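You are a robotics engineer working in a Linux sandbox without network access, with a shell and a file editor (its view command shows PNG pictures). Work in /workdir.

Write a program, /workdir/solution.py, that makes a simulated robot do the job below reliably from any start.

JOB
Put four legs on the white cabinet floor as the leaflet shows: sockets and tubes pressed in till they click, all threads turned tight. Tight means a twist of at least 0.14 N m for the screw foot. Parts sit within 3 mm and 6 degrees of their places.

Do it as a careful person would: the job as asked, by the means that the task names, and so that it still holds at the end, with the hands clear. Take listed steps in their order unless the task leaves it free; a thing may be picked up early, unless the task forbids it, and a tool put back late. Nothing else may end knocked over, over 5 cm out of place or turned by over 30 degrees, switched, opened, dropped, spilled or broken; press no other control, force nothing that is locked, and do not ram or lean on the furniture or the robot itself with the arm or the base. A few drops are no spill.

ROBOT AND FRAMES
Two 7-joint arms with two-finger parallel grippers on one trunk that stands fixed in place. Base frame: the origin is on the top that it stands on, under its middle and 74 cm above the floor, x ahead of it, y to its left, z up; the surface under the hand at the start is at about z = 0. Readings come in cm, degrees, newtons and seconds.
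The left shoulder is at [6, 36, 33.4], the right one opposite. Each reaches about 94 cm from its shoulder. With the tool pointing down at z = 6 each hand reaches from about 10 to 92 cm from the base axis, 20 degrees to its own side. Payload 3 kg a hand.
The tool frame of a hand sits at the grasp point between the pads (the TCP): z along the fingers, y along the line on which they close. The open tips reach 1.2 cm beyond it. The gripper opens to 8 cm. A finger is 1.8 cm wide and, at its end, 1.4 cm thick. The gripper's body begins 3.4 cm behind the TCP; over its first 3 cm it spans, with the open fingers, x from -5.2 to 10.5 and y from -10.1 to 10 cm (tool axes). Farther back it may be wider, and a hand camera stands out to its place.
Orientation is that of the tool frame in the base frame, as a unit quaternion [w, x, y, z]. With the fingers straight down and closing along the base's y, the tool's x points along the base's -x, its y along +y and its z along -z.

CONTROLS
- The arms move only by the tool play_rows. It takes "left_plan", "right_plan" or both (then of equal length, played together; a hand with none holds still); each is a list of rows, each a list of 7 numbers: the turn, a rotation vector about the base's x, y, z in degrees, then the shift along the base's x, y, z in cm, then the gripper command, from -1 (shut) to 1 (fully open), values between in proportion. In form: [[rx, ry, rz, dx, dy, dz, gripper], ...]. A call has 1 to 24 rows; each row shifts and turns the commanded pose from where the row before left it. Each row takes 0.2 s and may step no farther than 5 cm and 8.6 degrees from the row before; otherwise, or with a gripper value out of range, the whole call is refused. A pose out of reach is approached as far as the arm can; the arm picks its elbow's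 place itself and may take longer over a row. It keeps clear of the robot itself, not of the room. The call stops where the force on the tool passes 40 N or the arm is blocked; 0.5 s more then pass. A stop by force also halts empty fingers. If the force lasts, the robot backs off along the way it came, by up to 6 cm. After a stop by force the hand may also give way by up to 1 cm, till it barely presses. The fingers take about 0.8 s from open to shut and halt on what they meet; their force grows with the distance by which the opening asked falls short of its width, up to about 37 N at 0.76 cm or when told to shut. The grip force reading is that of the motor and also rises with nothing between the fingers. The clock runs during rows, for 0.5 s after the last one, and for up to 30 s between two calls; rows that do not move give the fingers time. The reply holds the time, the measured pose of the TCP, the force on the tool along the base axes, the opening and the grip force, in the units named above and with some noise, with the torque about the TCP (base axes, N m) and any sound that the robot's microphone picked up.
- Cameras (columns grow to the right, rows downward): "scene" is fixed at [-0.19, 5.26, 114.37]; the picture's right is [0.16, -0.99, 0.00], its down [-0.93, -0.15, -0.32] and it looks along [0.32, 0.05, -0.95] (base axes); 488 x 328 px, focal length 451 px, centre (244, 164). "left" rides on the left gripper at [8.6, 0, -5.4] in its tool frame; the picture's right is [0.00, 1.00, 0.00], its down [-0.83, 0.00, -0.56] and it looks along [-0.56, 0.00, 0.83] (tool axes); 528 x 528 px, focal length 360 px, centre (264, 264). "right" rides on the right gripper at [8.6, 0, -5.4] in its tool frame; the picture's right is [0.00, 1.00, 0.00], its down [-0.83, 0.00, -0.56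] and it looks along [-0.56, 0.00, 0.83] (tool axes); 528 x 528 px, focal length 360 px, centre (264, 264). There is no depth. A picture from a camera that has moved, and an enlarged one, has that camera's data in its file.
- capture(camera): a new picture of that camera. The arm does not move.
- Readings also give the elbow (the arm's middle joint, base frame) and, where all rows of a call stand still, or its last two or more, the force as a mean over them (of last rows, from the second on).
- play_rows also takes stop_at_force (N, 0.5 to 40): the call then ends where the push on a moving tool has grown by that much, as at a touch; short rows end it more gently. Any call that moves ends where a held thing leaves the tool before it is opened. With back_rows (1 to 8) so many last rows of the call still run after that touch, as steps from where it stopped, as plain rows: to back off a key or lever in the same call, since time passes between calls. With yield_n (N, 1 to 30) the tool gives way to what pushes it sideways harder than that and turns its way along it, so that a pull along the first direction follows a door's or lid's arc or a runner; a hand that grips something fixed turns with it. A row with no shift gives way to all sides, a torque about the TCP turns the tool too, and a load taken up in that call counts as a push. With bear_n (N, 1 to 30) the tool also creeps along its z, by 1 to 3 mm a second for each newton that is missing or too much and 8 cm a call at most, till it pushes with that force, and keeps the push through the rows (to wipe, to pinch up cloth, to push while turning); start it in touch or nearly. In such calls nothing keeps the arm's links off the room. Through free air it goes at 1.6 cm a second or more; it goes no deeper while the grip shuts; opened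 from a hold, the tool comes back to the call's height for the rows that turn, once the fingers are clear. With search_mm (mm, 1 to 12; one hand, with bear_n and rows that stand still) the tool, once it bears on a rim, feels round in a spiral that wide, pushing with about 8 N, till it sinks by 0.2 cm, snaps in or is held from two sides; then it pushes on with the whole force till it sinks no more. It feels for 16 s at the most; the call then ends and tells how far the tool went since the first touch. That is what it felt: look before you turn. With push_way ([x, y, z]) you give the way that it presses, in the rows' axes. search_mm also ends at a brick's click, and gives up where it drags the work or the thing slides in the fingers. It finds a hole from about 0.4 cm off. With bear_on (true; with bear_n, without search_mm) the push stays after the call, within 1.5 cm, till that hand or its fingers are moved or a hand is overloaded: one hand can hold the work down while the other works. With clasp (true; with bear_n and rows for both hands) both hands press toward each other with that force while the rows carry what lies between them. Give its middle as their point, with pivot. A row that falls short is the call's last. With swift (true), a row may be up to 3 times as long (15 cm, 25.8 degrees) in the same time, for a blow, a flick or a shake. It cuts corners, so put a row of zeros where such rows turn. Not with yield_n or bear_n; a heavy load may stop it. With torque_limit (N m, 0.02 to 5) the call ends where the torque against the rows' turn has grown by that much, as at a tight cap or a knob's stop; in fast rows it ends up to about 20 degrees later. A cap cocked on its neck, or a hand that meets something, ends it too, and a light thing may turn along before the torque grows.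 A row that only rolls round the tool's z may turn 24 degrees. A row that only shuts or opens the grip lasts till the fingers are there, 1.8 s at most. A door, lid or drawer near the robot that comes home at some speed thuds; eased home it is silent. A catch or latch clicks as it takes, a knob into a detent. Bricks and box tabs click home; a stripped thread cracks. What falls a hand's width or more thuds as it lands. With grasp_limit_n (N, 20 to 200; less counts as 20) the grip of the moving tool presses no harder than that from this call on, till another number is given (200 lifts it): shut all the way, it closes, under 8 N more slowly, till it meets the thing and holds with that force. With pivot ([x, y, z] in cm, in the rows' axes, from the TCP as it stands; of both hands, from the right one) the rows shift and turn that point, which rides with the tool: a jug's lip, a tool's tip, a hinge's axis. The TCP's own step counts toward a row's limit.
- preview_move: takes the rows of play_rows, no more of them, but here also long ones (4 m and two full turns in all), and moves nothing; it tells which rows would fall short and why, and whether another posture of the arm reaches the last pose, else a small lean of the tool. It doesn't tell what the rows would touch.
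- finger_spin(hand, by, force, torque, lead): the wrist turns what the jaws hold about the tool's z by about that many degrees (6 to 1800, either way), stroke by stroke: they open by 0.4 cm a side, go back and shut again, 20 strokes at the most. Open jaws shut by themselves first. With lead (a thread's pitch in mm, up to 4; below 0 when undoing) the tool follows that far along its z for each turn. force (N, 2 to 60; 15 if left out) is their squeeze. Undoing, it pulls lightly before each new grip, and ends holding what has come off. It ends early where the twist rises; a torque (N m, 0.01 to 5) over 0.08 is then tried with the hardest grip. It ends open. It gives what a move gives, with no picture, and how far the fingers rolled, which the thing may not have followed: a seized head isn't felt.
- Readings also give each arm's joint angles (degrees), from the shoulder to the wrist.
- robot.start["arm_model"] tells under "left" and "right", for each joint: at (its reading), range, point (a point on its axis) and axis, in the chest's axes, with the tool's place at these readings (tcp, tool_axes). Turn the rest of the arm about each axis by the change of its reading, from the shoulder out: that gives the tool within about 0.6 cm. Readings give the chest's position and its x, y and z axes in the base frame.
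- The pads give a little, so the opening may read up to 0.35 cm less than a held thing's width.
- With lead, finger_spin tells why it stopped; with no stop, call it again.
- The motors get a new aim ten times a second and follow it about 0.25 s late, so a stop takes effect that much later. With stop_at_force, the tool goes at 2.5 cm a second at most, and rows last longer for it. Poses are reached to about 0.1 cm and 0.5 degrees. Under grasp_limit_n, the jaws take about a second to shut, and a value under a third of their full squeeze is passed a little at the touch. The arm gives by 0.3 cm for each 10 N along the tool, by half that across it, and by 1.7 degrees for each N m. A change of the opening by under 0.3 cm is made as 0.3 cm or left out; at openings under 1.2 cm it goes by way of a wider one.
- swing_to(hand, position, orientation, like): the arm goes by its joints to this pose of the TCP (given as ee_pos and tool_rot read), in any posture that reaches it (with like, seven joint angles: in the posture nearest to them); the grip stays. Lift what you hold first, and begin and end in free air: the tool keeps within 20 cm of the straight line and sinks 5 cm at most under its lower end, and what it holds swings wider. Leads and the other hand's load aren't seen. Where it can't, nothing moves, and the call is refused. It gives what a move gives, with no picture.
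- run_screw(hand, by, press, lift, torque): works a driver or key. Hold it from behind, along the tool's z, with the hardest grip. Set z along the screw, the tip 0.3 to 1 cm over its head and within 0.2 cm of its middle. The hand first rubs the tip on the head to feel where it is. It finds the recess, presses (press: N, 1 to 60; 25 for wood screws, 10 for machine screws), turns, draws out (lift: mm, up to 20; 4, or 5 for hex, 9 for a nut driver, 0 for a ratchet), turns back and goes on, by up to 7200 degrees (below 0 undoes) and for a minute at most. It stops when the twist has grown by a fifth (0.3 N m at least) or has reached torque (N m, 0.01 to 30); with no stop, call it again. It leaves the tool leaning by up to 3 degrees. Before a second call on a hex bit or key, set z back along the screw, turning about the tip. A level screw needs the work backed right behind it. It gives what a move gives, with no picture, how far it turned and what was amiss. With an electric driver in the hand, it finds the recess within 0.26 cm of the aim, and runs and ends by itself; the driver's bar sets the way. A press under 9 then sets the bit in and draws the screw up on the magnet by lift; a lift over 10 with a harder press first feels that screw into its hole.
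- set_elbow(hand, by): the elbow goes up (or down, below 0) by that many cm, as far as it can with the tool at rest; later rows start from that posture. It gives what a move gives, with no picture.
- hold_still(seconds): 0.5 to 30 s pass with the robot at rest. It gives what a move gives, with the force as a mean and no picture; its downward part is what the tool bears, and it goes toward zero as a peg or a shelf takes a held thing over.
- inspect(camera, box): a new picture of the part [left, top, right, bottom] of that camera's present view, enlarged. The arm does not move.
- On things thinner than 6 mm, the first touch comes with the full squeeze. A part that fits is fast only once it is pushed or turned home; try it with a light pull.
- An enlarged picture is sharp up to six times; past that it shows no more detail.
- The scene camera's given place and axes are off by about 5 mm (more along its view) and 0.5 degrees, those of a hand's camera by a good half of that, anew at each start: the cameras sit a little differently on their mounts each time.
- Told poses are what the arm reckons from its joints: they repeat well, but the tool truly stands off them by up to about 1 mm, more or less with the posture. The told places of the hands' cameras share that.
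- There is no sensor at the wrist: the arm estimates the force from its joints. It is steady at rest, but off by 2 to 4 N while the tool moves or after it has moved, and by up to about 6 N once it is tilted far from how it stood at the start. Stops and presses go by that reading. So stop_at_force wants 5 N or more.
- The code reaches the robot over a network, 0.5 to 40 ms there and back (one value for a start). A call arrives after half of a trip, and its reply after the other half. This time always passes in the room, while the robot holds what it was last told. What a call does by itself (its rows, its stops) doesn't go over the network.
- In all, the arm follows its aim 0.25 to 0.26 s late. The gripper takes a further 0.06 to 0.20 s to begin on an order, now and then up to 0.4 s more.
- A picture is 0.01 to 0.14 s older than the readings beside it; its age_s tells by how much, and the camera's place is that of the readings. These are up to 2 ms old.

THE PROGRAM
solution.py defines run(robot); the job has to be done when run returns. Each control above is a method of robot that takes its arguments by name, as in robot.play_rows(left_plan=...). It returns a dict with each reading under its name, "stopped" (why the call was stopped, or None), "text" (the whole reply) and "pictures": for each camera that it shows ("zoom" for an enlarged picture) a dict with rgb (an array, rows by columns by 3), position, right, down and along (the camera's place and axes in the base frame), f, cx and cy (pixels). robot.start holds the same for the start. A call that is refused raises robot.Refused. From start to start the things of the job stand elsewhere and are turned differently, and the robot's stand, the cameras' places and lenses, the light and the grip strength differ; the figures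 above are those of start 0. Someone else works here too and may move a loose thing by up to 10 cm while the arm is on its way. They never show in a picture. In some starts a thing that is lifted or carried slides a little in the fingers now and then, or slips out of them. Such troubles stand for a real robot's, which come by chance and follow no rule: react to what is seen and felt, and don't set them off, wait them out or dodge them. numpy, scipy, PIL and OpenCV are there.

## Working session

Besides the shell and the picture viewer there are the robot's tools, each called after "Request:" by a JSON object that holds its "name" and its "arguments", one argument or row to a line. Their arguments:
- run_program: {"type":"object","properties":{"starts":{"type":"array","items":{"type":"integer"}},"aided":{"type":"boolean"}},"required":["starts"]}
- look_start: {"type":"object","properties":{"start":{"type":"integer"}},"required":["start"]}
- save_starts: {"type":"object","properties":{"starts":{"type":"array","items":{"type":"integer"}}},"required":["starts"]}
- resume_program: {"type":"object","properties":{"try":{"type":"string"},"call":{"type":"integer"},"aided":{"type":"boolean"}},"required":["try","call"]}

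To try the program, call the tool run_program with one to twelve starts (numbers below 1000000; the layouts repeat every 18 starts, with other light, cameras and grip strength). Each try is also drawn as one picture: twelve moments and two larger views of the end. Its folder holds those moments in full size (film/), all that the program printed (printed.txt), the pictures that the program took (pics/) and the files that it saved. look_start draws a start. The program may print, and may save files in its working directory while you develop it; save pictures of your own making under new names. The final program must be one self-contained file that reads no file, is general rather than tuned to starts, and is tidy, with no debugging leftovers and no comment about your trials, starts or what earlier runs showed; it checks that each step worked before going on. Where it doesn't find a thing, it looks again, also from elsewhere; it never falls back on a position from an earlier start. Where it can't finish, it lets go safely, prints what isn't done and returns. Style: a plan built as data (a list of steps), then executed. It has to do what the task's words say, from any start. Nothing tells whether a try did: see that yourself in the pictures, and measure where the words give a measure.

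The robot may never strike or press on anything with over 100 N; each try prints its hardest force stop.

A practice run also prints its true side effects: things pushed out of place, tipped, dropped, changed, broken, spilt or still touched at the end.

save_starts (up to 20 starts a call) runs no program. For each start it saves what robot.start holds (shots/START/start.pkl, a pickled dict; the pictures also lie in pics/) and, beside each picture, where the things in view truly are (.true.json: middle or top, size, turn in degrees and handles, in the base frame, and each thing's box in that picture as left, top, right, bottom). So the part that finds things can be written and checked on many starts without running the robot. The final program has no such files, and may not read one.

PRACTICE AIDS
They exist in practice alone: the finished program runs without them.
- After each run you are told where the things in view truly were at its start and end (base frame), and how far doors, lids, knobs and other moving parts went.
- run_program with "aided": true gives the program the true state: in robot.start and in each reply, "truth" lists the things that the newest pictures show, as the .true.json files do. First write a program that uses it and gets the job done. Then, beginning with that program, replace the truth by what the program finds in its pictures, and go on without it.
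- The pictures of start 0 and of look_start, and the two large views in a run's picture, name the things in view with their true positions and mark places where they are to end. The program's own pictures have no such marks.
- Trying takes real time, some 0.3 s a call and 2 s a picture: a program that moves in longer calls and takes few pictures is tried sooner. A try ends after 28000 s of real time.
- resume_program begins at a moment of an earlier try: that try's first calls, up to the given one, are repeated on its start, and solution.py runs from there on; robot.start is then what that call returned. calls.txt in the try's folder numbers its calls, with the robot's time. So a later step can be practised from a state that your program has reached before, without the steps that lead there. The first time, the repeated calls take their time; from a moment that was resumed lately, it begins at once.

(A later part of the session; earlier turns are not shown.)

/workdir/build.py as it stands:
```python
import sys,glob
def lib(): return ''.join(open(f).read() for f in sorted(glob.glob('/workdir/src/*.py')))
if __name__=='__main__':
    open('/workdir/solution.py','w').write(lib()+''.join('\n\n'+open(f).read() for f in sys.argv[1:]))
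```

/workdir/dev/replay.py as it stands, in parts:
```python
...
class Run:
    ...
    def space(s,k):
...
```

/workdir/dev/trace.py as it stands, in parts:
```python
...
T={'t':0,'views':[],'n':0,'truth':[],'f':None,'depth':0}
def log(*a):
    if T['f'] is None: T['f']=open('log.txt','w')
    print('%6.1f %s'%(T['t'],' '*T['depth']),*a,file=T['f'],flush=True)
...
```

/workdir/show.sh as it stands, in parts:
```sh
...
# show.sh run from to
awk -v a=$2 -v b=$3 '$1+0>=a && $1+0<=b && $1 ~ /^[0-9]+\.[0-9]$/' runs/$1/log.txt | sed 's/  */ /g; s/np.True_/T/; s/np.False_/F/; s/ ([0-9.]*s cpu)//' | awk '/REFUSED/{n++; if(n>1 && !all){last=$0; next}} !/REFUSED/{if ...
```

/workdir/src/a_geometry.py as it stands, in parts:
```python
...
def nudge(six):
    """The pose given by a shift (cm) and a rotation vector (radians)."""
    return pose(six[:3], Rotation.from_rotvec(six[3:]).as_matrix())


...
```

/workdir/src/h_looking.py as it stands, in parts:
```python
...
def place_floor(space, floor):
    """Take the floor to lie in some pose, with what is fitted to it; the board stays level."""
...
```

```bash
cd /workdir; grep -v "^            [stf]" runs/049_start242/log.txt | grep -v "recognise\|next_grasp\|shut o\|spin\|pick_up" | cut -c1-240 | head -130
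```

```text
 216.2  check_in_place -> ([0], 'socket [41.14 13.65  4.49] t1 q0.98', array([0.1 , 0.12, 0.51]), 'err [-0.06  0.15  0.19] tilt 0.5/0') (0.0s cpu)
 224.4  . play_r [30] [41.16 13.68  8.16] F [ 0.3 -0.5 -0.1] o3.82 ['heard: pop']
 231.7  TRUTH [('leg socket', [41.2, -9.5, 4.3], 0), ('leg socket', [41.5, 14.5, 5.4], 0), ('leg socket', [18.6, -23.0, 2.8], 20), ('leg socket', [27.4, -40.0, 2.9], 14), ('cabinet floor', [33.7, 2.0, 2.4], 0)]
 231.7  fit_part ======== socket [-7.5 11.5  0. ] call 15
 266.1     look_at_load -> v5 moved 0.07 hold [0.67 0.   1.48] axis [-0.51 -0.   -0.86] q0.91 err [-0.01  0.04  0.08] tilt 0.2/1 (0.2s cpu)
 268.9    look_at_load -> v6 moved 0.02 hold [0.66 0.   1.47] axis [-0.51 -0.   -0.86] q0.96 err [-0.06  0.04  0.04] tilt 0.2/1 (0.2s cpu)
 271.3    . play_r [6] [26.17 13.4   6.91] F [-1.8  2.   0.3] o3.82 ['stopped in row 5 (left hand): felt']
 277.4    . play_r [10, 4] [26.27 13.32  6.14] F [-1.1  0.9  2.2] o3.82 ['the left went: [0.09, -0.02, 0.02]', 'stopped in row 3 (left hand): it sank and bears again, or is held from']
 280.3    . play_r [30] [26.24 13.32  6.01] F [-0.9  1.4  2.2] o3.82 ['heard: snap', 'stopped in row 8 (left hand): felt']
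 280.3    let go socket [26.24 13.5   4.41] t0 q0.99 tool [26.24 13.32  6.01]
 284.5   put_in -> (True, 'socket [26.18 13.53  4.37] t0 q0.99') (0.6s cpu)
 284.5  fit_part ======== socket [ -7.5 -11.5   0. ] call 45
 314.4     look_at_load -> v10 moved 0.07 hold [0.69 0.   1.49] axis [-0.51 -0.   -0.86] q0.87 err [0.05 0.01 0.1 ] tilt 0.3/1 (1.6s cpu)
 318.6    look_at_load -> v11 moved 0.03 hold [0.68 0.   1.5 ] axis [-0.51 -0.   -0.86] q0.87 err [-0.01  0.01  0.08] tilt 0.3/0 (1.5s cpu)
 324.6    . play_r [6] [26.36 -9.6   6.2 ] F [-0.8  0.3  0.6] o3.82 ['stopped in row 8 (left hand): felt']
 327.9    . play_r [30] [26.38 -9.58  6.05] F [-1.5  0.6  2. ] o3.82 ['heard: snap', 'stopped in row 10 (left hand): felt']
 327.9    let go socket [26.23 -9.49  4.42] t0 q0.72 tool [26.38 -9.58  6.05]
 332.1   put_in -> (True, 'socket [26.22 -9.47  4.37] t0 q0.72') (3.3s cpu)
 332.1  fit_part ======== tube [  7.5 -11.5   0. ] call 74
 372.0     look_at_load -> v15 moved 0.14 hold [2.2  0.   3.08] axis [-0.7   0.01 -0.71] q0.75 err [ 0.   -0.15  0.1 ] tilt 0.5/2 (0.4s cpu)
 374.9    look_at_load -> v16 moved 0.02 hold [2.19 0.   3.09] axis [-0.7   0.01 -0.71] q0.77 err [-0.06 -0.14  0.12] tilt 0.2/2 (0.4s cpu)
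 377.3    . play_r [6] [41.5  -9.94 14.28] F [ 0.5 -0.1  0.1] o3.35 ['stopped in row 4 (right hand): felt']
 387.7    . play_r [10, 4] [ 41.77 -10.12  12.3 ] F [ 0.3 -0.4  3.4] o3.34 ['the right went: [0.22, -0.06, -1.86]', 'stopped in row 3 (right hand): it sank and bears again, or is held fro']
 391.3    . play_r [30] [ 41.49 -10.07  12.03] F [ 2.  -0.7  0.2] o3.34 ['heard: snap', 'stopped in row 12 (right hand): felt']
 391.3    let go tube [41.16 -9.52  8.29] t1 q0.69 tool [ 41.49 -10.07  12.03]
 395.6   put_in -> (True, 'tube [41.22 -9.45  8.3 ] t0 q0.69') (1.0s cpu)
 395.6  fit_part ======== tube [ 7.5 11.5  0. ] call 107
 430.0     look_at_load -> v20 moved 0.27 hold [-1.95  0.    0.69] axis [ 0.97  0.   -0.22] q0.97 err [ 0.03 -0.01 -0.06] tilt 2.0/4 (0.2s cpu)
 432.8    look_at_load -> v21 moved 0.01 hold [-1.94  0.    0.69] axis [ 0.97  0.   -0.23] q0.96 err [-0.02  0.05  0.01] tilt 0.3/2 (0.4s cpu)
 434.3    . play_r [15] [41.27 13.63 13.54] F [ 0.4 -2.9  1.9] o3.31 ['stopped in row 1 (left hand): felt']
 435.4    . play_r [6] [41.24 13.67 13.56] F [-0.8 -2.2  2.9] o3.31 ['stopped in row 2 (left hand): felt']
 440.8    . play_r [10, 4] [40.96 13.52 12.77] F [-0.7 -2.8  1.4] o3.31 ['the left went: [-0.28, -0.13, -0.78]', 'stopped in row 3 (left hand): it sank and bears again, or is held from']
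 442.5    look_at_load -> v22 moved 0.12 hold [-1.94  0.    0.75] axis [ 0.97 -0.   -0.24] q0.90 err [ 0.01  0.03 -0.09] tilt 0.7/1 (0.2s cpu)
 444.9    SETBACK in put_in : the tube did not go into its place view 22 call 137
 444.9  lay_aside 
 449.9    look_at_load -> v23 moved 0.05 hold [-1.92  0.    0.72] axis [ 0.97 -0.   -0.23] q0.85 err [-0.02 -0.01  0.04] tilt 90.4/92 (0.4s cpu)
 454.9   . play_r [5] [58.22 44.93  2.08] F [-0.7 -0.6  1.5] o3.31 ['stopped in row 9 (left hand): felt']
 454.9   let go tube [59.97 43.9   1.82] t90 q0.68 tool [58.22 44.93  2.08]
 459.2  lay_aside ->  (0.7s cpu)
 459.2  survey 
 517.4   FLOOR  q [1.23 1.22 0.58] xy 0.09 z 0.06 at [33.73  1.97  3.34] tilt 0.1 legs [41.24 -9.52  3.33] [41.21 13.48  3.33] [26.21 13.45  3.36] [26.24 -9.55  3.36]
 517.4   note_parts -> views [24, 25, 26, 27, 28, 29, 30, 31, 32, 33, 34, 35, 36, 37, 38, 39, 40, 41]
 517.4  fit_part ======== tube [ 7.5 11.5  0. ] call 202
 570.7     look_at_load -> v45 moved 0.09 hold [-1.01  0.    0.5 ] axis [ 0.97  0.   -0.25] q0.97 err [-0.    0.01  0.03] tilt 0.1/0 (0.2s cpu)
 573.5    look_at_load -> v46 moved 0.02 hold [-1.02  0.    0.51] axis [ 0.97  0.   -0.25] q0.96 err [-0.    0.02  0.04] tilt 0.1/0 (0.2s cpu)
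 576.1    . play_r [6] [41.02 13.29 11.99] F [ 1.   0.2 -0.2] o3.30 ['stopped in row 3 (left hand): felt']
 593.2    . play_r [10, 4] [41.09 13.26 11.81] F [-2.1  0.9  6.9] o3.30 ['the left went: [0.08, 0.03, -0.15]']
 595.0    look_at_load -> v47 moved 0.02 hold [-1.02  0.    0.53] axis [ 0.97  0.   -0.26] q0.93 err [-0.02  0.01 -0.01] tilt 0.4/0 (0.2s cpu)
 597.4    SETBACK in put_in : the tube did not go into its place view 47 call 234
 597.4  lay_aside 
 602.9    look_at_load -> v48 moved 0.05 hold [-0.98  0.    0.52] axis [ 0.97 -0.   -0.26] q0.89 err [-0.05  0.04  0.05] tilt 90.0/91 (0.5s cpu)
 608.0   . play_r [5] [59.11 44.55  2.  ] F [-0.7  0.2  1.6] o3.29 ['stopped in row 10 (left hand): felt']
 608.0   let go tube [60.05 44.01  1.76] t90 q0.58 tool [59.11 44.55  2.  ]
 612.2  lay_aside ->  (1.1s cpu)
 612.2  survey 
 674.7   FLOOR  q [1.19 1.19 0.57] xy 0.09 z 0.07 at [33.73  1.97  3.34] tilt 0.1 legs [41.24 -9.53  3.33] [41.22 13.47  3.33] [26.22 13.46  3.36] [26.24 -9.54  3.36]
 674.7   note_parts -> views [49, 50, 51, 52, 53, 54, 55, 56, 57, 58, 59, 60, 61, 62, 63, 64, 65, 66]
 674.7  fit_part ======== tube [ 7.5 11.5  0. ] call 299
 730.2     look_at_load -> v70 moved 0.12 hold [-1.08  0.    0.57] axis [ 0.97  0.   -0.25] q0.96 err [-0.    0.01  0.05] tilt 0.3/1 (0.2s cpu)
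 733.0    look_at_load -> v71 moved 0.01 hold [-1.08  0.    0.57] axis [ 0.97  0.   -0.26] q0.96 err [-0.03 -0.04  0.06] tilt 0.2/0 (0.2s cpu)
 738.4    . play_r [6] [41.02 13.36  9.65] F [0.  0.8 0.3] o3.26 ['stopped in row 12 (left hand): felt']
 741.6    . play_r [30] [41.   13.33  9.53] F [-0.4  1.1  0.3] o3.26 ['heard: snap', 'stopped in row 10 (left hand): felt']
 741.6    let go tube [41.2  13.54  8.34] t1 q0.60 tool [41.   13.33  9.53]
 745.9   put_in -> (True, 'tube [41.18 13.55  8.3 ] t0 q0.60') (0.8s cpu)
 745.9  fit_part ======== tube [-7.5 11.5  0. ] call 331
 783.2     look_at_load -> v75 moved 0.04 hold [-0.97  0.    1.06] axis [ 0.96  0.01 -0.26] q0.92 err [ 0.05 -0.05  0.06] tilt 0.5/1 (0.2s cpu)
 786.0    look_at_load -> v76 moved 0.06 hold [-1.    0.    1.08] axis [ 0.97  0.   -0.26] q0.91 err [ 0.05 -0.03  0.04] tilt 0.4/0 (0.2s cpu)
 791.4    . play_r [6] [25.97 12.72  9.7 ] F [ 1.4  0.7 -0.6] o3.25 ['stopped in row 12 (left hand): felt']
 794.4    . play_r [30] [25.98 12.68  9.51] F [ 0.   0.5 -0.2] o3.24 ['heard: snap', 'stopped in row 9 (left hand): felt']
 794.4    let go tube [26.18 13.45  8.27] t0 q0.64 tool [25.98 12.68  9.51]
 798.8   put_in -> (True, 'tube [26.18 13.53  8.3 ] t0 q0.64') (1.0s cpu)
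 798.8  fit_part ======== tube [ -7.5 -11.5   0. ] call 364
 836.7     look_at_load -> v80 moved 0.08 hold [0.8  0.   0.33] axis [ 0.87 -0.   -0.5 ] q0.98 err [ 0.01 -0.07 -0.07] tilt 0.2/1 (0.1s cpu)
 839.5    look_at_load -> v81 moved 0.03 hold [0.81 0.   0.34] axis [ 0.87 -0.   -0.5 ] q0.95 err [-0.   -0.02 -0.11] tilt 0.2/1 (0.1s cpu)
 844.8    . play_r [6] [25.91 -8.87  7.84] F [ 1.  -1.9  0.5] o3.28 ['stopped in row 12 (right hand): felt']
 847.8    . play_r [30] [25.88 -8.86  7.82] F [-0.5 -2.   4.9] o3.28 ['stopped in row 8 (right hand): felt']
 848.8    look_at_load -> v82 moved 0.04 hold [0.84 0.   0.31] axis [ 0.87 -0.   -0.5 ] q0.89 err [ 0.02 -0.06 -0.  ] tilt 0.5/0 (0.4s cpu)
 848.8    let go tube [26.22 -9.46  8.4 ] t1 q0.63 tool [25.88 -8.86  7.82]
 853.9   put_in -> (False, 'tube [26.22 -9.47  8.42] t0 q0.63') (1.0s cpu)
 853.9   press_home 
 859.2    check_in_place -> ([83], 'tube [26.21 -9.44  8.41] t1 q1.07', array([0.04, 0.11, 0.93]), 'err [ 0.01 -0.04  0.01] tilt 0.9/0') (0.0s cpu)
 865.2    . play_r [6] [26.29 -9.41 13.77] F [ 1.7 -0.3  1.4] o1.50 ['stopped in row 9 (right hand): felt']
 868.1    . play_r [40] [26.21 -9.4  13.66] F [ 0.7 -0.2 -0.6] o1.50 ['heard: snap', 'stopped in row 12 (right hand): the force on the tool passed its limit']
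 871.6  fit_part ======== foot [  7.5 -11.5   0. ] call 412
 902.3     look_at_load -> v87 moved 0.03 hold [-0.01  0.    1.81] axis [ 0.01 -0.01 -1.  ] q0.63 err [-0.03  0.05  0.07] tilt 0.4/2 (0.4s cpu)
 905.4    look_at_load -> v88 moved 0.03 hold [0.01 0.   1.8 ] axis [ 0. -0. -1.] q0.68 err [0.05 0.07 0.02] tilt 0.3/2 (0.4s cpu)
 910.5    . play_r [6] [41.23 -9.44 15.2 ] F [ 0.8  0.6 -1. ] o5.03 ['stopped in row 10 (right hand): felt']
 927.8    . play_r [10, 4] [41.15 -9.56 14.74] F [6.1 5.1 0.6] o5.02 ['the right went: [-0.04, -0.04, -0.02]']
 929.9    . play_r [9] [41.15 -9.56 14.74] F [ 4.2  3.2 -0.7] o5.02 ['stopped in row 4 (right hand): felt']
 930.9    look_at_load -> v89 moved 0.06 hold [-0.01  0.    1.77] axis [-0.  0. -1.] q0.72 err [-0.07 -0.05  0.07] tilt 0.4/0 (0.5s cpu)
 930.9    let go foot [41.13 -9.55 12.97] t0 q0.86 tool [41.15 -9.56 14.74]
 936.1   put_in -> (False, 'foot [41.22 -9.45 12.92] t0 q0.86') (1.6s cpu)
 936.1   screw_tight 
 939.3    check_in_place -> ([90], 'foot [41.24 -9.63 12.99] t2 q0.74', array([0.18, 1.27, 1.72]), 'err [ 0.04 -0.13  0.09] tilt 1.7/0') (0.0s cpu)
 986.5    check_in_place -> ([91], 'foot [41.28 -9.48 12.46] t1 q0.85', array([0.07, 0.74, 1.01]), 'err [ 0.08  0.02 -0.04] tilt 1.0/0') (0.0s cpu)
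1041.7    check_in_place -> ([92], 'foot [41.29 -9.46 12.  ] t1 q0.90', array([0.07, 0.28, 1.38]), 'err [0.09 0.04 0.  ] tilt 1.4/0') (0.0s cpu)
1090.8    check_in_place -> ([93], 'foot [41.25 -9.46 11.73] t1 q0.90', array([0.03, 0.01, 1.15]), 'err [0.05 0.04 0.03] tilt 1.2/0') (0.0s cpu)
1090.8  fit_part ======== foot [ 7.5 11.5  0. ] call 484
1119.2     look_at_load -> v97 moved 0.16 hold [-0.    0.    1.95] axis [-0. -0. -1.] q0.80 err [0.09 0.05 0.14] tilt 0.2/0 (0.5s cpu)
1122.2    look_at_load -> v98 moved 0.03 hold [0.02 0.   1.94] axis [-0.01 -0.   -1.  ] q0.81 err [0.05 0.06 0.15] tilt 0.4/0 (0.5s cpu)
1127.6    . play_r [6] [41.27 13.58 14.99] F [ 2.   0.2 -0.6] o5.02 ['stopped in row 11 (right hand): felt']
1130.0    . play_r [9] [41.27 13.58 14.99] F [ 1.4 -0.3  0.4] o5.02 ['stopped in row 6 (right hand): felt']
1131.0    look_at_load -> v99 moved 0.01 hold [0.01 0.   1.93] axis [-0.01 -0.   -1.  ] q0.78 err [0.09 0.06 0.16] tilt 0.2/0 (0.5s cpu)
1131.0    let go foot [41.29 13.56 13.06] t0 q0.77 tool [41.28 13.56 14.99]
1135.7   put_in -> (False, 'foot [41.18 13.55 12.92] t0 q0.77') (1.6s cpu)
1135.7   screw_tight 
1145.0    check_in_place -> ([100], 'foot [41.17 13.62 12.98] t1 q0.87', array([0.06, 1.26, 1.26]), 'err [-0.03  0.12  0.08] tilt 1.3/0') (0.0s cpu)
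1200.5    check_in_place -> ([101], 'foot [41.14 13.65 12.54] t2 q0.87', array([0.1 , 0.82, 1.72]), 'err [-0.06  0.15  0.04] tilt 1.7/0') (0.0s cpu)
1254.5    check_in_place -> ([102], 'foot [41.13 13.69 12.13] t2 q0.86', array([0.14, 0.41, 2.19]), 'err [-0.07  0.19  0.13] tilt 2.2/0') (0.0s cpu)
1312.4    check_in_place -> ([103], 'foot [41.14 13.7  11.88] t3 q0.90', array([0.15, 0.16, 2.6 ]), 'err [-0.06  0.2   0.18] tilt 2.6/0') (0.0s cpu)
1312.4  fit_part ======== foot [-7.5 11.5  0. ] call 554
1340.0     look_at_load -> v107 moved 0.06 hold [-0.77  0.    1.63] axis [ 0.51 -0.   -0.86] q0.80 err [ 0.02  0.04 -0.03] tilt 0.4/2 (0.4s cpu)
1343.0    look_at_load -> v108 moved 0.05 hold [-0.74  0.    1.62] axis [ 0.5  -0.   -0.87] q0.82 err [ 0.01  0.03 -0.04] tilt 0.3/2 (0.4s cpu)
1347.8    . play_r [6] [26.3  13.38 14.71] F [-2.3  0.9  0.2] o5.07 ['stopped in row 11 (left hand): felt']
1349.7    . play_r [9] [26.3  13.38 14.71] F [-2.9  2.2  0.7] o5.07 ['stopped in row 3 (left hand): felt']
1350.7    look_at_load -> v109 moved 0.07 hold [-0.78  0.    1.66] axis [ 0.5  -0.   -0.87] q0.81 err [-0.02 -0.01 -0.02] tilt 0.4/0 (0.4s cpu)
1350.7    let go foot [26.18 13.49 12.88] t0 q0.90 tool [26.3  13.38 14.71]
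1355.3   put_in -> (False, 'foot [26.18 13.53 12.92] t0 q0.90') (1.3s cpu)
1355.3   screw_tight 
1359.8    check_in_place -> ([110], 'foot [26.17 13.57 13.01] t1 q0.88', array([0.05, 1.29, 1.33]), 'err [-0.03  0.07  0.11] tilt 1.3/0') (0.0s cpu)
1407.7    check_in_place -> ([111], 'foot [26.2  13.64 12.56] t2 q0.91', array([0.12, 0.84, 1.74]), 'err [0.   0.14 0.06] tilt 1.7/0') (0.0s cpu)
1457.0    check_in_place -> ([112], 'foot [26.18 13.7  12.13] t2 q0.92', array([0.17, 0.41, 2.08]), 'err [-0.02  0.2   0.13] tilt 2.1/0') (0.0s cpu)
1507.7    check_in_place -> ([113], 'foot [26.21 13.69 11.88] t3 q0.88', array([0.17, 0.16, 2.59]), 'err [0.01 0.19 0.18] tilt 2.6/0') (0.0s cpu)
1507.7  fit_part ======== foot [ -7.5 -11.5   0. ] call 623
1536.8     look_at_load -> v117 moved 0.06 hold [-0.35  0.    1.75] axis [ 0.25 -0.   -0.97] q0.77 err [-0.02 -0.04 -0.05] tilt 0.6/1 (0.4s cpu)
1540.6    look_at_load -> v118 moved 0.05 hold [-0.32  0.    1.71] axis [ 0.25  0.   -0.97] q0.76 err [ 0.04 -0.01  0.  ] tilt 0.3/2 (0.4s cpu)
1544.7    . play_r [6] [26.16 -9.59 16.18] F [-1.6  1.9  1.9] o5.10 ['stopped in row 5 (left hand): felt']
1547.8    . play_r [10, 4] [26.12 -9.55 14.73] F [ 0.5 -0.6  0.7] o5.04 ['the left went: [-0.03, 0.04, -1.44]', 'stopped in row 3 (left hand): it sank and bears again, or is held from']
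1549.7    . play_r [9] [26.12 -9.55 14.73] F [0.4 0.2 0.7] o5.04 ['stopped in row 3 (left hand): felt']
1550.7    look_at_load -> v119 moved 0.07 hold [-0.35  0.    1.77] axis [ 0.25 -0.   -0.97] q0.85 err [-0.06  0.05  0.03] tilt 0.3/0 (0.5s cpu)
```

```bash
cd /workdir && ls runs/*/log.txt | wc -l; grep -c "pop" runs/*/log.txt | grep -v ":0"; for f in $(grep -l "pop" runs/*/log.txt); do echo == $f; grep -B4 -A5 "pop" $f | cut -c1-200 | head -24; done | head -150
```

```text
101
runs/032_start135/log.txt:1
runs/049_start242/log.txt:1
== runs/032_start135/log.txt
 448.7     look_at_load -> v54 moved 0.08 hold [-1.01  0.    0.5 ] axis [ 0.97 -0.   -0.26] q0.68 err [0.03 0.01 0.15] tilt 0.2/1 (0.3s cpu)
 451.7    look_at_load -> v55 moved 0.03 hold [-1.01  0.    0.53] axis [ 0.97 -0.   -0.26] q0.84 err [ 0.05 -0.04  0.12] tilt 0.2/1 (0.3s cpu)
 456.3    . play_r [6] [26.32 13.29 10.86] F [-1.8 -1.8  0.2] o3.26 ['stopped in row 7 (right hand): felt']
 471.7    . play_r [10, 4] [26.37 13.43  9.65] F [-0.6 -0.5  0.3] o3.26 ['the right went: [0.04, 0.14, -1.19]', 'stopped in row 3 (right hand): it sank and bears again, or is held fro']
 475.1    . play_r [30] [26.27 13.45  9.69] F [-0.8 -1.7  3.1] o3.26 ['heard: pop', 'stopped in row 10 (right hand): felt']
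 476.1    look_at_load -> v56 moved 0.16 hold [-0.99  0.    0.48] axis [ 0.97 -0.   -0.24] q0.69 err [0.02 0.04 0.1 ] tilt 1.1/3 (0.3s cpu)
 476.1    let go tube [26.22 13.64  8.6 ] t1 q0.79 tool [26.27 13.44  9.68]
 481.1   put_in -> (False, 'tube [26.25 13.51  8.42] t0 q0.79') (1.2s cpu)
 481.1   press_home 
 493.2    check_in_place -> ([57], 'tube [26.27 13.53  8.39] t0 q1.00', array([0.02, 0.09, 0.12]), 'err [-0.03  0.03 -0.01] tilt 0.1/0') (0.0s cpu)
== runs/049_start242/log.txt
 216.2  check_in_place -> ([0], 'socket [41.14 13.65  4.49] t1 q0.98', array([0.1 , 0.12, 0.51]), 'err [-0.06  0.15  0.19] tilt 0.5/0') (0.0s cpu)
 223.0  shut o3.82
 224.4  . play_r [30] [41.16 13.68  8.16] F [ 0.3 -0.5 -0.1] o3.82 ['heard: pop']
 231.7  TRUTH [('leg socket', [41.2, -9.5, 4.3], 0), ('leg socket', [41.5, 14.5, 5.4], 0), ('leg socket', [18.6, -23.0, 2.8], 20), ('leg socket', [27.4, -40.0, 2.9], 14), ('cabinet floor', [33.7, 2.0,
 231.7  fit_part ======== socket [-7.5 11.5  0. ] call 15
 231.7    next_grasp -> left socket [ 18.61 -23.02   3.11] t20 q0.92 fit c2.9 w3.9 z1.4 s0.0 p-30 slant19 o6.1 (2.7s cpu)
 240.9    recognise -> (np.True_, [2, 3], 'socket [ 18.55 -22.92   2.82] t20 q1.03', 'err [-0.05  0.08  0.02] tilt 19.9/20', 'last 1.01') (1.3s cpu)
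 248.8    recognise -> (np.True_, [2, 3, 4], 'socket [ 18.56 -22.92   2.82] t20 q0.99', 'err [-0.04  0.08  0.02] tilt 19.9/20', 'last 0.94') (0.7s cpu)
```

```bash
cd /workdir && cat > dev/shake.py <<'EOF'
_co=carry_out
def carry_out(space,step):
    rng=T.setdefault('rng',np.random.default_rng(int(abs(space.arms[0].chain.shoulder[1]*1000+space.arms[0].joints[0]*77))))
    if step.name.startswith(('press','screw')) and rng.random()<(0.6 if step.name.startswith('press') else 0.3):
        if 'true' not in T: T['true']=space.floor
        a=rng.uniform(0,6.3); r=rng.uniform(0.45,1.0); six=np.array([r*np.cos(a),r*np.sin(a),rng.uniform(-.6,.4),*rng.uniform(-.02,.02,3)])
        place_floor(space,T['true']@nudge(six)); log('SHAKE',six)
    return _co(space,step)
EOF
python build.py dev/trace.py dev/shake.py
```

```text
(no output)
```

Request:
{"name": "run_program", "arguments": {
  "starts": [230,231,233,235,238,240],
  "aided": true
}}

```text
start 230: the program ran to its end; ended at 2493 s after 1338 calls; force stops 5, the hardest at 49 N; side effects: none; picture: runs/050_start230/film.png
truly, at the start (base frame, cm): leg socket middle [28.0, 36.5, 3.8], turned -90.0 degrees; leg socket middle [40.5, 55.4, 2.8], turned 54.0 degrees; leg socket middle [35.0, -32.2, 2.8], turned -25.0 degrees; leg socket middle [19.5, -23.4, 3.6], turned -7.0 degrees; leg tube middle [38.0, 36.5, 5.6], turned -90.0 degrees; leg tube middle [27.9, 68.6, 1.7], turned 71.0 degrees; leg tube middle [38.0, -12.5, 5.6], turned -90.0 degrees; leg tube middle [51.2, -27.8, 3.2], turned -54.0 degrees; screw foot middle [46.7, 36.5, 3.8], turned -90.0 degrees; screw foot middle [50.6, 51.4, 3.8], turned -4.0 degrees; screw foot middle [47.6, -15.7, 3.8], turned 58.0 degrees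; screw foot middle [43.8, -33.6, 1.9], turned -179.0 degrees; leg leaflet middle [65.4, 12.8, 13.3], turned -93.0 degrees
truly, at the end (base frame, cm): leg socket middle [26.2, 23.5, 4.3], turned -90.0 degrees; leg socket middle [41.2, 0.5, 4.3], turned -90.0 degrees; leg socket middle [26.2, 0.5, 4.3], turned -90.0 degrees; leg socket middle [41.2, 23.5, 4.3], turned -90.0 degrees; leg tube middle [41.2, 23.5, 8.3], turned -120.0 degrees; leg tube middle [26.2, 0.5, 8.3], turned 25.0 degrees; leg tube middle [41.2, 0.5, 8.3], turned -75.0 degrees; leg tube middle [26.2, 23.5, 8.3], turned -74.0 degrees; screw foot middle [26.2, 0.5, 11.7], turned -105.0 degrees; screw foot middle [41.2, 23.5, 11.7], turned -4.0 degrees; screw foot middle [41.2, 0.5, 11.7], turned 87.0 degrees; screw foot middle [26.2, 23.5, 11.7], turned -57.0 degrees
Setback in "press in the far right socket": a socket no longer lies where it was seen.
Setback in "press in the far left socket": the socket was not seen standing in its place.
Setback in "press in the far left socket": the press on the socket brought no click.
Setback in "press in the far left socket": the socket did not go into its place.
Setback in "press in the near left socket": the socket did not go into its place.
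Setback in "press in the near right socket": the socket slipped out of the fingers.
Setback in "press in the near right tube": the tube slipped out of the fingers.
Setback in "screw in the near left foot": the foot has not been turned right down and tight.
All four legs are fitted and tight.

start 231: the program ran to its end; ended at 2139 s after 1060 calls; force stops 5, the hardest at 51 N; side effects: none; picture: runs/050_start231/film.png
truly, at the start (base frame, cm): leg socket middle [28.0, 36.5, 3.8], turned -90.0 degrees; leg socket middle [30.1, 55.2, 2.8], turned 166.0 degrees; leg socket middle [23.8, -13.0, 3.8], turned -2.0 degrees; leg socket middle [21.2, -24.5, 3.5], turned -6.0 degrees; leg tube middle [43.8, 42.2, 3.2], turned 119.0 degrees; leg tube middle [34.1, 69.3, 1.7], turned 121.0 degrees; leg tube middle [39.8, -18.1, 3.2], turned 58.0 degrees; leg tube middle [48.5, -28.4, 3.2], turned 137.0 degrees; screw foot middle [46.7, 36.5, 3.8], turned -90.0 degrees; screw foot middle [49.4, 54.3, 3.8], turned 173.0 degrees; screw foot middle [47.2, -17.6, 3.8], turned -41.0 degrees; screw foot middle [39.3, -28.7, 3.8], turned 90.0 degrees; leg leaflet middle [65.5, 14.3, 13.3], turned -88.0 degrees; cabinet floor middle [33.7, 12.0, 2.4], turned -90.0 degrees; leg kit board middle [35.5, 12.0, 1.8], turned -90.0 degrees
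truly, at the end (base frame, cm): leg socket middle [26.3, 23.5, 4.3], turned -90.0 degrees; leg socket middle [41.3, 23.5, 4.3], turned 90.0 degrees; leg socket middle [41.2, 0.5, 4.3], turned 90.0 degrees; leg socket middle [26.2, 0.5, 4.3], turned -90.0 degrees; leg tube middle [26.3, 23.5, 8.3], turned -140.0 degrees; leg tube middle [41.2, 0.5, 8.3], turned 19.0 degrees; leg tube middle [26.2, 0.5, 8.3], turned -39.0 degrees; leg tube middle [41.3, 23.5, 8.3], turned -23.0 degrees; screw foot middle [26.2, 0.5, 11.7], turned -179.0 degrees; screw foot middle [41.3, 23.5, 11.7], turned 144.0 degrees; screw foot middle [41.2, 0.5, 11.7], turned -39.0 degrees; screw foot middle [26.3, 23.5, 11.7], turned 108.0 degrees
Setback in "press in the far right socket": the socket did not go into its place.
Setback in "press in the near left socket": the press on the socket brought no click.
Setback in "press in the far right tube": the tube was not seen standing in its place.
Setback in "press in the far left tube": the tube did not go into its place.
All four legs are fitted and tight.

start 233: the program ran to its end; ended at 2453 s after 1254 calls; force stops 1, the hardest at 42 N; side effects: none; picture: runs/050_start233/film.png
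truly, at the start (base frame, cm): leg socket middle [28.0, 36.5, 3.8], turned -90.0 degrees; leg socket middle [28.0, 47.0, 3.8], turned -90.0 degrees; leg socket middle [24.5, -16.2, 3.5], turned 75.0 degrees; leg socket middle [22.4, -25.7, 3.5], turned -158.0 degrees; leg tube middle [38.0, 36.5, 5.6], turned -90.0 degrees; leg tube middle [46.6, 52.3, 3.2], turned -42.0 degrees; leg tube middle [33.8, -8.2, 3.2], turned 167.0 degrees; leg tube middle [38.0, -23.0, 5.6], turned -90.0 degrees; screw foot middle [46.7, 36.5, 3.8], turned -90.0 degrees; screw foot middle [62.2, 45.2, 2.3], turned 41.0 degrees; screw foot middle [45.7, -19.5, 3.8], turned 62.0 degrees; screw foot middle [41.6, -30.5, 3.8], turned -37.0 degrees; leg leaflet middle [64.5, 12.2, 13.3], turned -89.0 degrees; cabinet floor middle [33.7, 12.0, 2.4], turned -90.0 degrees; leg kit board middle [35.5, 12.0, 1.8], turned -90.0 degrees
truly, at the end (base frame, cm): leg socket middle [41.2, 0.5, 4.3], turned -90.0 degrees; leg socket middle [26.2, 23.5, 4.3], turned -90.0 degrees; leg socket middle [41.2, 23.5, 4.3], turned -90.0 degrees; leg socket middle [26.2, 0.5, 4.3], turned 90.0 degrees; leg tube middle [41.2, 23.5, 8.3], turned -119.0 degrees; leg tube middle [26.2, 0.5, 8.3], turned -54.0 degrees; leg tube middle [26.2, 23.5, 8.3], turned -70.0 degrees; leg tube middle [41.2, 0.5, 8.3], turned -75.0 degrees; screw foot middle [41.2, 23.5, 11.7], turned -90.0 degrees; screw foot middle [26.2, 0.5, 11.7], turned -3.0 degrees; screw foot middle [26.2, 23.5, 11.7], turned 45.0 degrees; screw foot middle [41.2, 0.5, 11.7], turned -7.0 degrees
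Setback in "press in the far right socket": the socket did not go into its place.
Setback in "press in the near right socket": the socket did not go into its place.
Setback in "press in the far left tube": the tube was not seen standing in its place.
Setback in "press in the near left tube": the tube was not seen standing in its place.
Setback in "screw in the far right foot": the foot slipped out of the fingers.
All four legs are fitted and tight.

start 235: the program ran to its end; ended at 2278 s after 1194 calls; force stops 4, the hardest at 45 N; side effects: none; picture: runs/050_start235/film.png
truly, at the start (base frame, cm): leg socket middle [28.0, 36.5, 3.8], turned -90.0 degrees; leg socket middle [28.0, 47.0, 3.8], turned -90.0 degrees; leg socket middle [31.2, -18.3, 3.5], turned -115.0 degrees; leg socket middle [19.6, -22.7, 2.8], turned 114.0 degrees; leg tube middle [38.0, 36.5, 5.6], turned -90.0 degrees; leg tube middle [46.8, 53.1, 3.2], turned 73.0 degrees; leg tube middle [39.3, -17.3, 3.2], turned 75.0 degrees; leg tube middle [39.9, -27.0, 3.2], turned 86.0 degrees; screw foot middle [49.9, 37.1, 3.8], turned 11.0 degrees; screw foot middle [50.8, 45.8, 3.8], turned 81.0 degrees; screw foot middle [46.1, -9.3, 3.8], turned -10.0 degrees; screw foot middle [61.5, -25.4, 2.3], turned -67.0 degrees; leg leaflet middle [65.3, 18.6, 13.3], turned -88.0 degrees; cabinet floor middle [33.7, 12.0, 2.4], turned -90.0 degrees; leg kit board middle [35.5, 12.0, 1.8], turned -90.0 degrees
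truly, at the end (base frame, cm): leg socket middle [26.3, 23.5, 4.3], turned -90.0 degrees; leg socket middle [26.2, 0.5, 4.3], turned -90.0 degrees; leg socket middle [41.2, 0.5, 4.3], turned -90.0 degrees; leg socket middle [41.3, 23.5, 4.3], turned 90.0 degrees; leg tube middle [41.2, 0.5, 8.3], turned -166.0 degrees; leg tube middle [26.3, 23.5, 8.3], turned -121.0 degrees; leg tube middle [26.2, 0.5, 8.3], turned -60.0 degrees; leg tube middle [41.3, 23.5, 8.3], turned -168.0 degrees; screw foot middle [26.3, 23.5, 11.7], turned -125.0 degrees; screw foot middle [41.3, 23.5, 11.7], turned -2.0 degrees; screw foot middle [41.2, 0.5, 11.7], turned -10.0 degrees; screw foot middle [26.2, 0.5, 11.7], turned -57.0 degrees
Setback in "press in the far left socket": the press on the socket brought no click.
Setback in "press in the near right socket": the socket did not go into its place.
Setback in "press in the near left tube": the tube did not go into its place.
Setback in "screw in the far left foot": the foot was not seen standing in its place.
Setback in "screw in the near left foot": the foot was not seen standing in its place.
Setback in "screw in the near right foot": the foot has not been turned right down and tight.
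All four legs are fitted and tight.

start 238: the program ran to its end; ended at 2302 s after 1196 calls; force stops 6, the hardest at 51 N; side effects: none; picture: runs/050_start238/film.png
truly, at the start (base frame, cm): leg socket middle [28.0, 36.5, 3.8], turned -90.0 degrees; leg socket middle [29.6, 55.9, 2.8], turned -114.0 degrees; leg socket middle [17.6, -14.0, 2.8], turned 144.0 degrees; leg socket middle [23.6, -29.2, 3.5], turned 103.0 degrees; leg tube middle [49.1, 40.2, 3.2], turned -124.0 degrees; leg tube middle [38.9, 53.1, 3.2], turned -117.0 degrees; leg tube middle [33.9, -10.2, 5.6], turned 151.0 degrees; leg tube middle [38.0, -23.0, 5.6], turned -90.0 degrees; screw foot middle [46.1, 33.2, 3.8], turned -98.0 degrees; screw foot middle [49.4, 53.6, 3.8], turned -40.0 degrees; screw foot middle [41.6, -16.2, 3.8], turned 140.0 degrees; screw foot middle [49.7, -20.6, 3.8], turned 88.0 degrees; leg leaflet middle [65.7, 10.2, 13.3], turned -89.0 degrees; cabinet floor middle [33.7, 12.0, 2.4], turned -90.0 degrees; leg kit board middle [35.5, 12.0, 1.8], turned -90.0 degrees
truly, at the end (base frame, cm): leg socket middle [41.2, 0.5, 4.3], turned -90.0 degrees; leg socket middle [41.2, 23.5, 4.3], turned -90.0 degrees; leg socket middle [26.2, 23.5, 4.3], turned 90.0 degrees; leg socket middle [26.2, 0.5, 4.3], turned 90.0 degrees; leg tube middle [26.2, 0.5, 8.3], turned -129.0 degrees; leg tube middle [26.2, 23.5, 8.3], turned -33.0 degrees; leg tube middle [41.2, 0.5, 8.3], turned -165.0 degrees; leg tube middle [41.2, 23.5, 8.3], turned -134.0 degrees; screw foot middle [26.2, 0.5, 11.7], turned -128.0 degrees; screw foot middle [41.2, 23.5, 11.7], turned -136.0 degrees; screw foot middle [41.2, 0.5, 11.7], turned 111.0 degrees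; screw foot middle [26.2, 23.5, 11.7], turned 96.0 degrees
Setback in "press in the far right socket": the socket did not go into its place.
Setback in "press in the near right socket": the press on the socket brought no click.
Setback in "press in the near left tube": the tube was not seen standing in its place.
Setback in "screw in the far right foot": the foot has not been turned right down and tight.
Setback in "screw in the far left foot": the foot has not been turned right down and tight.
Setback in "screw in the near left foot": the foot did not go into its place.
All four legs are fitted and tight.

start 240: the program ran to its end; ended at 1717 s after 842 calls; force stops 1, the hardest at 40 N; side effects: none; picture: runs/050_start240/film.png
truly, at the start (base frame, cm): leg socket middle [28.0, 31.5, 3.8], turned -90.0 degrees; leg socket middle [28.0, 42.0, 3.8], turned -90.0 degrees; leg socket middle [27.4, -37.1, 2.8], turned 36.0 degrees; leg socket middle [27.6, -23.3, 3.5], turned 115.0 degrees; leg tube middle [38.0, 31.5, 5.6], turned -90.0 degrees; leg tube middle [25.2, 48.8, 3.2], turned 95.0 degrees; leg tube middle [38.0, -17.5, 5.6], turned -90.0 degrees; leg tube middle [43.8, -34.0, 3.2], turned -116.0 degrees; screw foot middle [46.7, 31.5, 3.8], turned -90.0 degrees; screw foot middle [40.1, 58.4, 2.3], turned -56.0 degrees; screw foot middle [43.7, -20.1, 3.8], turned 0.0 degrees; screw foot middle [50.8, -28.7, 3.8], turned 113.0 degrees; leg leaflet middle [65.5, 2.1, 13.3], turned -89.0 degrees; leg kit board middle [35.5, 7.0, 1.8], turned -90.0 degrees; cabinet floor middle [33.7, 7.0, 2.4], turned -90.0 degrees
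truly, at the end (base frame, cm): leg socket middle [41.2, -4.5, 4.3], turned -90.0 degrees; leg socket middle [26.2, 18.5, 4.3], turned -90.0 degrees; leg socket middle [26.2, -4.5, 4.3], turned -90.0 degrees; leg socket middle [41.2, 18.5, 4.3], turned 90.0 degrees; leg tube middle [41.2, 18.5, 8.3], turned -105.0 degrees; leg tube middle [26.2, -4.5, 8.3], turned -20.0 degrees; leg tube middle [41.2, -4.5, 8.3], turned -90.0 degrees; leg tube middle [26.2, 18.5, 8.3], turned -37.0 degrees; screw foot middle [26.2, 18.5, 11.7], turned -120.0 degrees; screw foot middle [26.2, -4.5, 11.7], turned -19.0 degrees; screw foot middle [41.2, -4.5, 11.7], turned 16.0 degrees; screw foot middle [41.2, 18.5, 11.7], turned 154.0 degrees
Setback in "press in the far left socket": the fingers did not close on the socket as planned.
Setback in "screw in the near left foot": the foot has not been turned right down and tight.
All four legs are fitted and tight.
```

```bash
cd /workdir; for s in 230 231 233 235 238 240; do echo "== $s"; grep -h "SHAKE\|FLOOR\|SETBACK\|pop\|thud\|crack\|END" runs/050_start$s/log.txt | sed 's/ legs .*//' | cut -c1-150; done
```

```text
== 230
  74.6  SHAKE [-0.27 -0.96 -0.1   0.   -0.01  0.  ]
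 115.4     SETBACK in recognise : a socket no longer lies where it was seen view 21 call 75
 178.6   FLOOR MOVED q [0.9  0.9  0.53] xy 1.03 z 0.29 at [33.78 12.01  3.35] tilt 0.1
 314.2     SETBACK in check_in_place : the socket was not seen standing in its place view 51 call 201
 377.2   FLOOR  q [1.   1.   0.55] xy 0.06 z 0.03 at [33.73 12.04  3.36] tilt 0.0
 427.3    SETBACK in press_home : the press on the socket brought no click view 70 call 279
 488.2   FLOOR  q [1.03 1.02 0.56] xy 0.04 z 0.03 at [33.74 12.02  3.35] tilt 0.0
 574.4    SETBACK in put_in : the socket did not go into its place view 98 call 382
 650.1   FLOOR MOVED q [1. 1. 1.] xy 0.14 z 1.12 at [33.69 11.97  4.01] tilt 2.2
 720.4  SHAKE [-0.08 -0.61  0.22  0.02 -0.02  0.02]
 777.9    SETBACK in put_in : the socket did not go into its place view 128 call 508
 862.5   FLOOR MOVED q [1.2  1.2  1.19] xy 0.85 z 0.60 at [33.75 12.02  3.34] tilt 0.1
 955.2  SHAKE [0.25 0.44 0.33 0.02 0.   0.02]
 983.7     SETBACK in carry : the socket slipped out of the fingers view 158 call 644
1046.0   FLOOR MOVED q [1.35 1.35 0.74] xy 0.79 z 0.53 at [33.75 12.02  3.35] tilt 0.0
1308.5    SETBACK in pick_up : the tube slipped out of the fingers view 199 call 837
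1370.8   FLOOR  q [1.38 1.38 0.55] xy 0.01 z 0.03 at [33.76 12.02  3.34] tilt 0.1
1910.8  SHAKE [ 0.35  0.42 -0.42 -0.01 -0.01 -0.01]
2134.4    SETBACK in screw_tight : the foot has not been turned right down and tight view 256 call 1162
2197.4   FLOOR MOVED q [1.37 1.13 0.65] xy 0.68 z 0.79 at [33.76 12.04  3.35] tilt 0.1
2489.6  END cpu 307 views 295 ['VmHWM:\t  278996 kB']
== 231
  73.1  SHAKE [-0.56  0.39 -0.47 -0.    0.01 -0.02]
 151.8    SETBACK in put_in : the socket did not go into its place view 24 call 92
 229.6   FLOOR MOVED q [0.75 0.75 0.74] xy 1.02 z 0.71 at [33.73 11.98  3.36] tilt 0.3
 298.2  SHAKE [ 0.3   0.5   0.35  0.    0.01 -0.02]
 458.8    SETBACK in press_home : the press on the socket brought no click view 60 call 278
 519.8   FLOOR MOVED q [1.01 0.98 0.52] xy 0.87 z 0.42 at [33.7  12.03  3.35] tilt 0.2
 657.5  SHAKE [ 0.56 -0.6  -0.24 -0.    0.01 -0.01]
 729.5     SETBACK in check_in_place : the tube was not seen standing in its place view 95 call 438
 789.8   FLOOR MOVED q [1.22 1.22 0.56] xy 0.86 z 0.41 at [33.73 11.96  3.34] tilt 0.2
 824.5  SHAKE [ 0.28  0.71  0.12  0.01 -0.   -0.02]
 889.7    SETBACK in put_in : the tube did not go into its place view 120 call 537
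 970.0   FLOOR MOVED q [1.27 1.27 0.54] xy 1.09 z 0.16 at [33.73 11.94  3.34] tilt 0.3
2134.0  END cpu 199 views 211 ['VmHWM:\t  276844 kB']
== 233
  69.5  SHAKE [ 0.3   0.52 -0.27  0.02  0.    0.01]
 142.6    SETBACK in put_in : the socket did not go into its place view 24 call 93
 217.6   FLOOR MOVED q [0.86 0.86 0.54] xy 0.79 z 0.50 at [33.74 11.96  3.33] tilt 0.1
 413.8  SHAKE [-0.73  0.02 -0.59 -0.01 -0.01 -0.01]
 475.7    SETBACK in put_in : the socket did not go into its place view 64 call 289
 554.2   FLOOR MOVED q [1.15 1.15 0.44] xy 0.83 z 0.89 at [33.72 11.93  3.32] tilt 0.1
 681.0  SHAKE [-0.56  0.11 -0.57 -0.02  0.    0.02]
 748.5     SETBACK in check_in_place : the tube was not seen standing in its place view 100 call 457
 809.6   FLOOR MOVED q [1.29 0.72 0.6 ] xy 0.79 z 0.85 at [33.71 11.97  3.32] tilt 0.1
 847.9  SHAKE [ 0.59 -0.3   0.39  0.01  0.01 -0.01]
 917.1     SETBACK in check_in_place : the tube was not seen standing in its place view 126 call 562
 977.1   FLOOR MOVED q [1.31 1.31 0.46] xy 0.75 z 0.66 at [33.74 12.    3.32] tilt 0.0
1094.0  SHAKE [ 0.44  0.22 -0.16 -0.02  0.02 -0.  ]
1191.2     FLOOR MOVED q [1.3  1.29 0.56] xy 0.54 z 0.57 at [33.76 11.93  3.32] tilt 0.0
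1392.2     SETBACK in carry : the foot slipped out of the fingers view 187 call 838
1458.1   FLOOR  q [1.28 1.28 0.56] xy 0.03 z 0.01 at [33.78 11.95  3.33] tilt 0.0
2450.5  END cpu 295 views 262 ['VmHWM:\t  312040 kB']
== 235
  76.5  SHAKE [ 0.41 -0.26  0.35  0.02  0.02 -0.01]
 247.8    SETBACK in press_home : the press on the socket brought no click view 30 call 153
 309.4   FLOOR MOVED q [0.82 0.82 0.43] xy 0.55 z 0.72 at [33.69 11.99  3.32] tilt 0.2
 441.2  SHAKE [ 0.59  0.04  0.31  0.01 -0.01  0.01]
 500.0    SETBACK in put_in : the socket did not go into its place view 66 call 316
 577.3   FLOOR MOVED q [1.04 1.04 0.47] xy 0.76 z 0.56 at [33.72 11.98  3.31] tilt 0.1
 760.2  SHAKE [ 0.68 -0.63 -0.31  0.    0.02  0.01]
 822.8    SETBACK in put_in : the tube did not go into its place view 106 call 513
 898.0   FLOOR MOVED q [1.04 1.04 0.23] xy 1.06 z 0.62 at [33.73 11.98  3.32] tilt 0.2
1250.7  SHAKE [ 0.67 -0.33 -0.36  0.   -0.01  0.01]
1471.2     SETBACK in check_in_place : the foot was not seen standing in its place view 155 call 790
1529.4   FLOOR MOVED q [1.06 1.06 0.52] xy 0.96 z 0.45 at [33.74 12.03  3.31] tilt 0.1
1583.5  SHAKE [ 0.21 -0.97 -0.43 -0.   -0.   -0.01]
1692.6     SETBACK in check_in_place : the foot was not seen standing in its place view 183 call 910
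1751.9   FLOOR MOVED q [1.06 1.06 0.47] xy 1.04 z 0.48 at [33.73 11.97  3.3 ] tilt 0.1
1880.2  SHAKE [-0.12  0.49 -0.44  0.02  0.01  0.01]
2125.3    SETBACK in screw_tight : the foot has not been turned right down and tight view 218 call 1088
2183.4   FLOOR MOVED q [1.05 1.05 0.44] xy 0.68 z 0.77 at [33.72 11.97  3.31] tilt 0.1
2273.0  END cpu 228 views 247 ['VmHWM:\t  283568 kB']
== 238
  72.1  SHAKE [ 0.53 -0.38 -0.53 -0.01 -0.02  0.  ]
 144.8    SETBACK in put_in : the socket did not go into its place view 24 call 89
 220.3   FLOOR MOVED q [0.77 0.77 0.75] xy 0.66 z 1.01 at [33.8  11.98  3.39] tilt 0.2
 344.1  SHAKE [ 0.49  0.59  0.27 -0.    0.    0.01]
 496.6    SETBACK in press_home : the press on the socket brought no click view 65 call 308
 557.5   FLOOR MOVED q [1.11 1.11 0.47] xy 0.93 z 0.28 at [33.79 11.97  3.36] tilt 0.2
 666.6  SHAKE [-0.16  0.48 -0.27 -0.    0.    0.01]
 732.4  SHAKE [-0.05  0.77 -0.21  0.02  0.   -0.01]
 798.4     SETBACK in check_in_place : the tube was not seen standing in its place view 107 call 503
 858.6   FLOOR MOVED q [1.16 1.16 0.54] xy 0.99 z 0.49 at [33.75 11.96  3.37] tilt 0.1
 897.7  SHAKE [-0.52  0.32 -0.48 -0.    0.02 -0.01]
1236.5    SETBACK in screw_tight : the foot has not been turned right down and tight view 147 call 710
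1298.5   FLOOR MOVED q [1.2  0.57 0.37] xy 0.79 z 0.77 at [33.76 11.96  3.36] tilt 0.1
1352.0  SHAKE [ 0.55 -0.4  -0.23 -0.01 -0.    0.02]
1567.2    SETBACK in screw_tight : the foot has not been turned right down and tight view 177 call 849
1628.2   FLOOR MOVED q [1.17 1.17 0.6 ] xy 0.94 z 0.50 at [33.8  11.98  3.36] tilt 0.1
1680.3  SHAKE [-0.02 -0.88 -0.01 -0.02  0.01  0.01]
1743.2    SETBACK in put_in : the foot did not go into its place view 203 call 953
1821.3   FLOOR MOVED q [1.18 1.18 0.55] xy 0.95 z 0.43 at [33.8  11.96  3.36] tilt 0.1
2298.0  END cpu 238 views 251 ['VmHWM:\t  287172 kB']
== 240
 138.8  SHAKE [-0.5   0.44 -0.43 -0.01  0.01 -0.01]
 167.8    SETBACK in pick_up : the fingers did not close on the socket as planned view 26 call 110
 229.0   FLOOR MOVED q [0.89 0.89 0.55] xy 0.76 z 0.76 at [33.63  7.    3.35] tilt 0.1
 520.2  SHAKE [-0.54  0.02 -0.12 -0.02 -0.02  0.01]
 568.8  SHAKE [-0.28 -0.4  -0.27 -0.   -0.01 -0.  ]
1103.5  SHAKE [ 0.28 -0.46 -0.54 -0.02  0.    0.  ]
1306.5    SETBACK in screw_tight : the foot has not been turned right down and tight view 113 call 643
1365.5   FLOOR MOVED q [1.3  1.3  0.97] xy 0.60 z 0.82 at [33.64  6.97  3.33] tilt 0.1
1713.5  END cpu 158 views 156 ['VmHWM:\t  286888 kB']
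```

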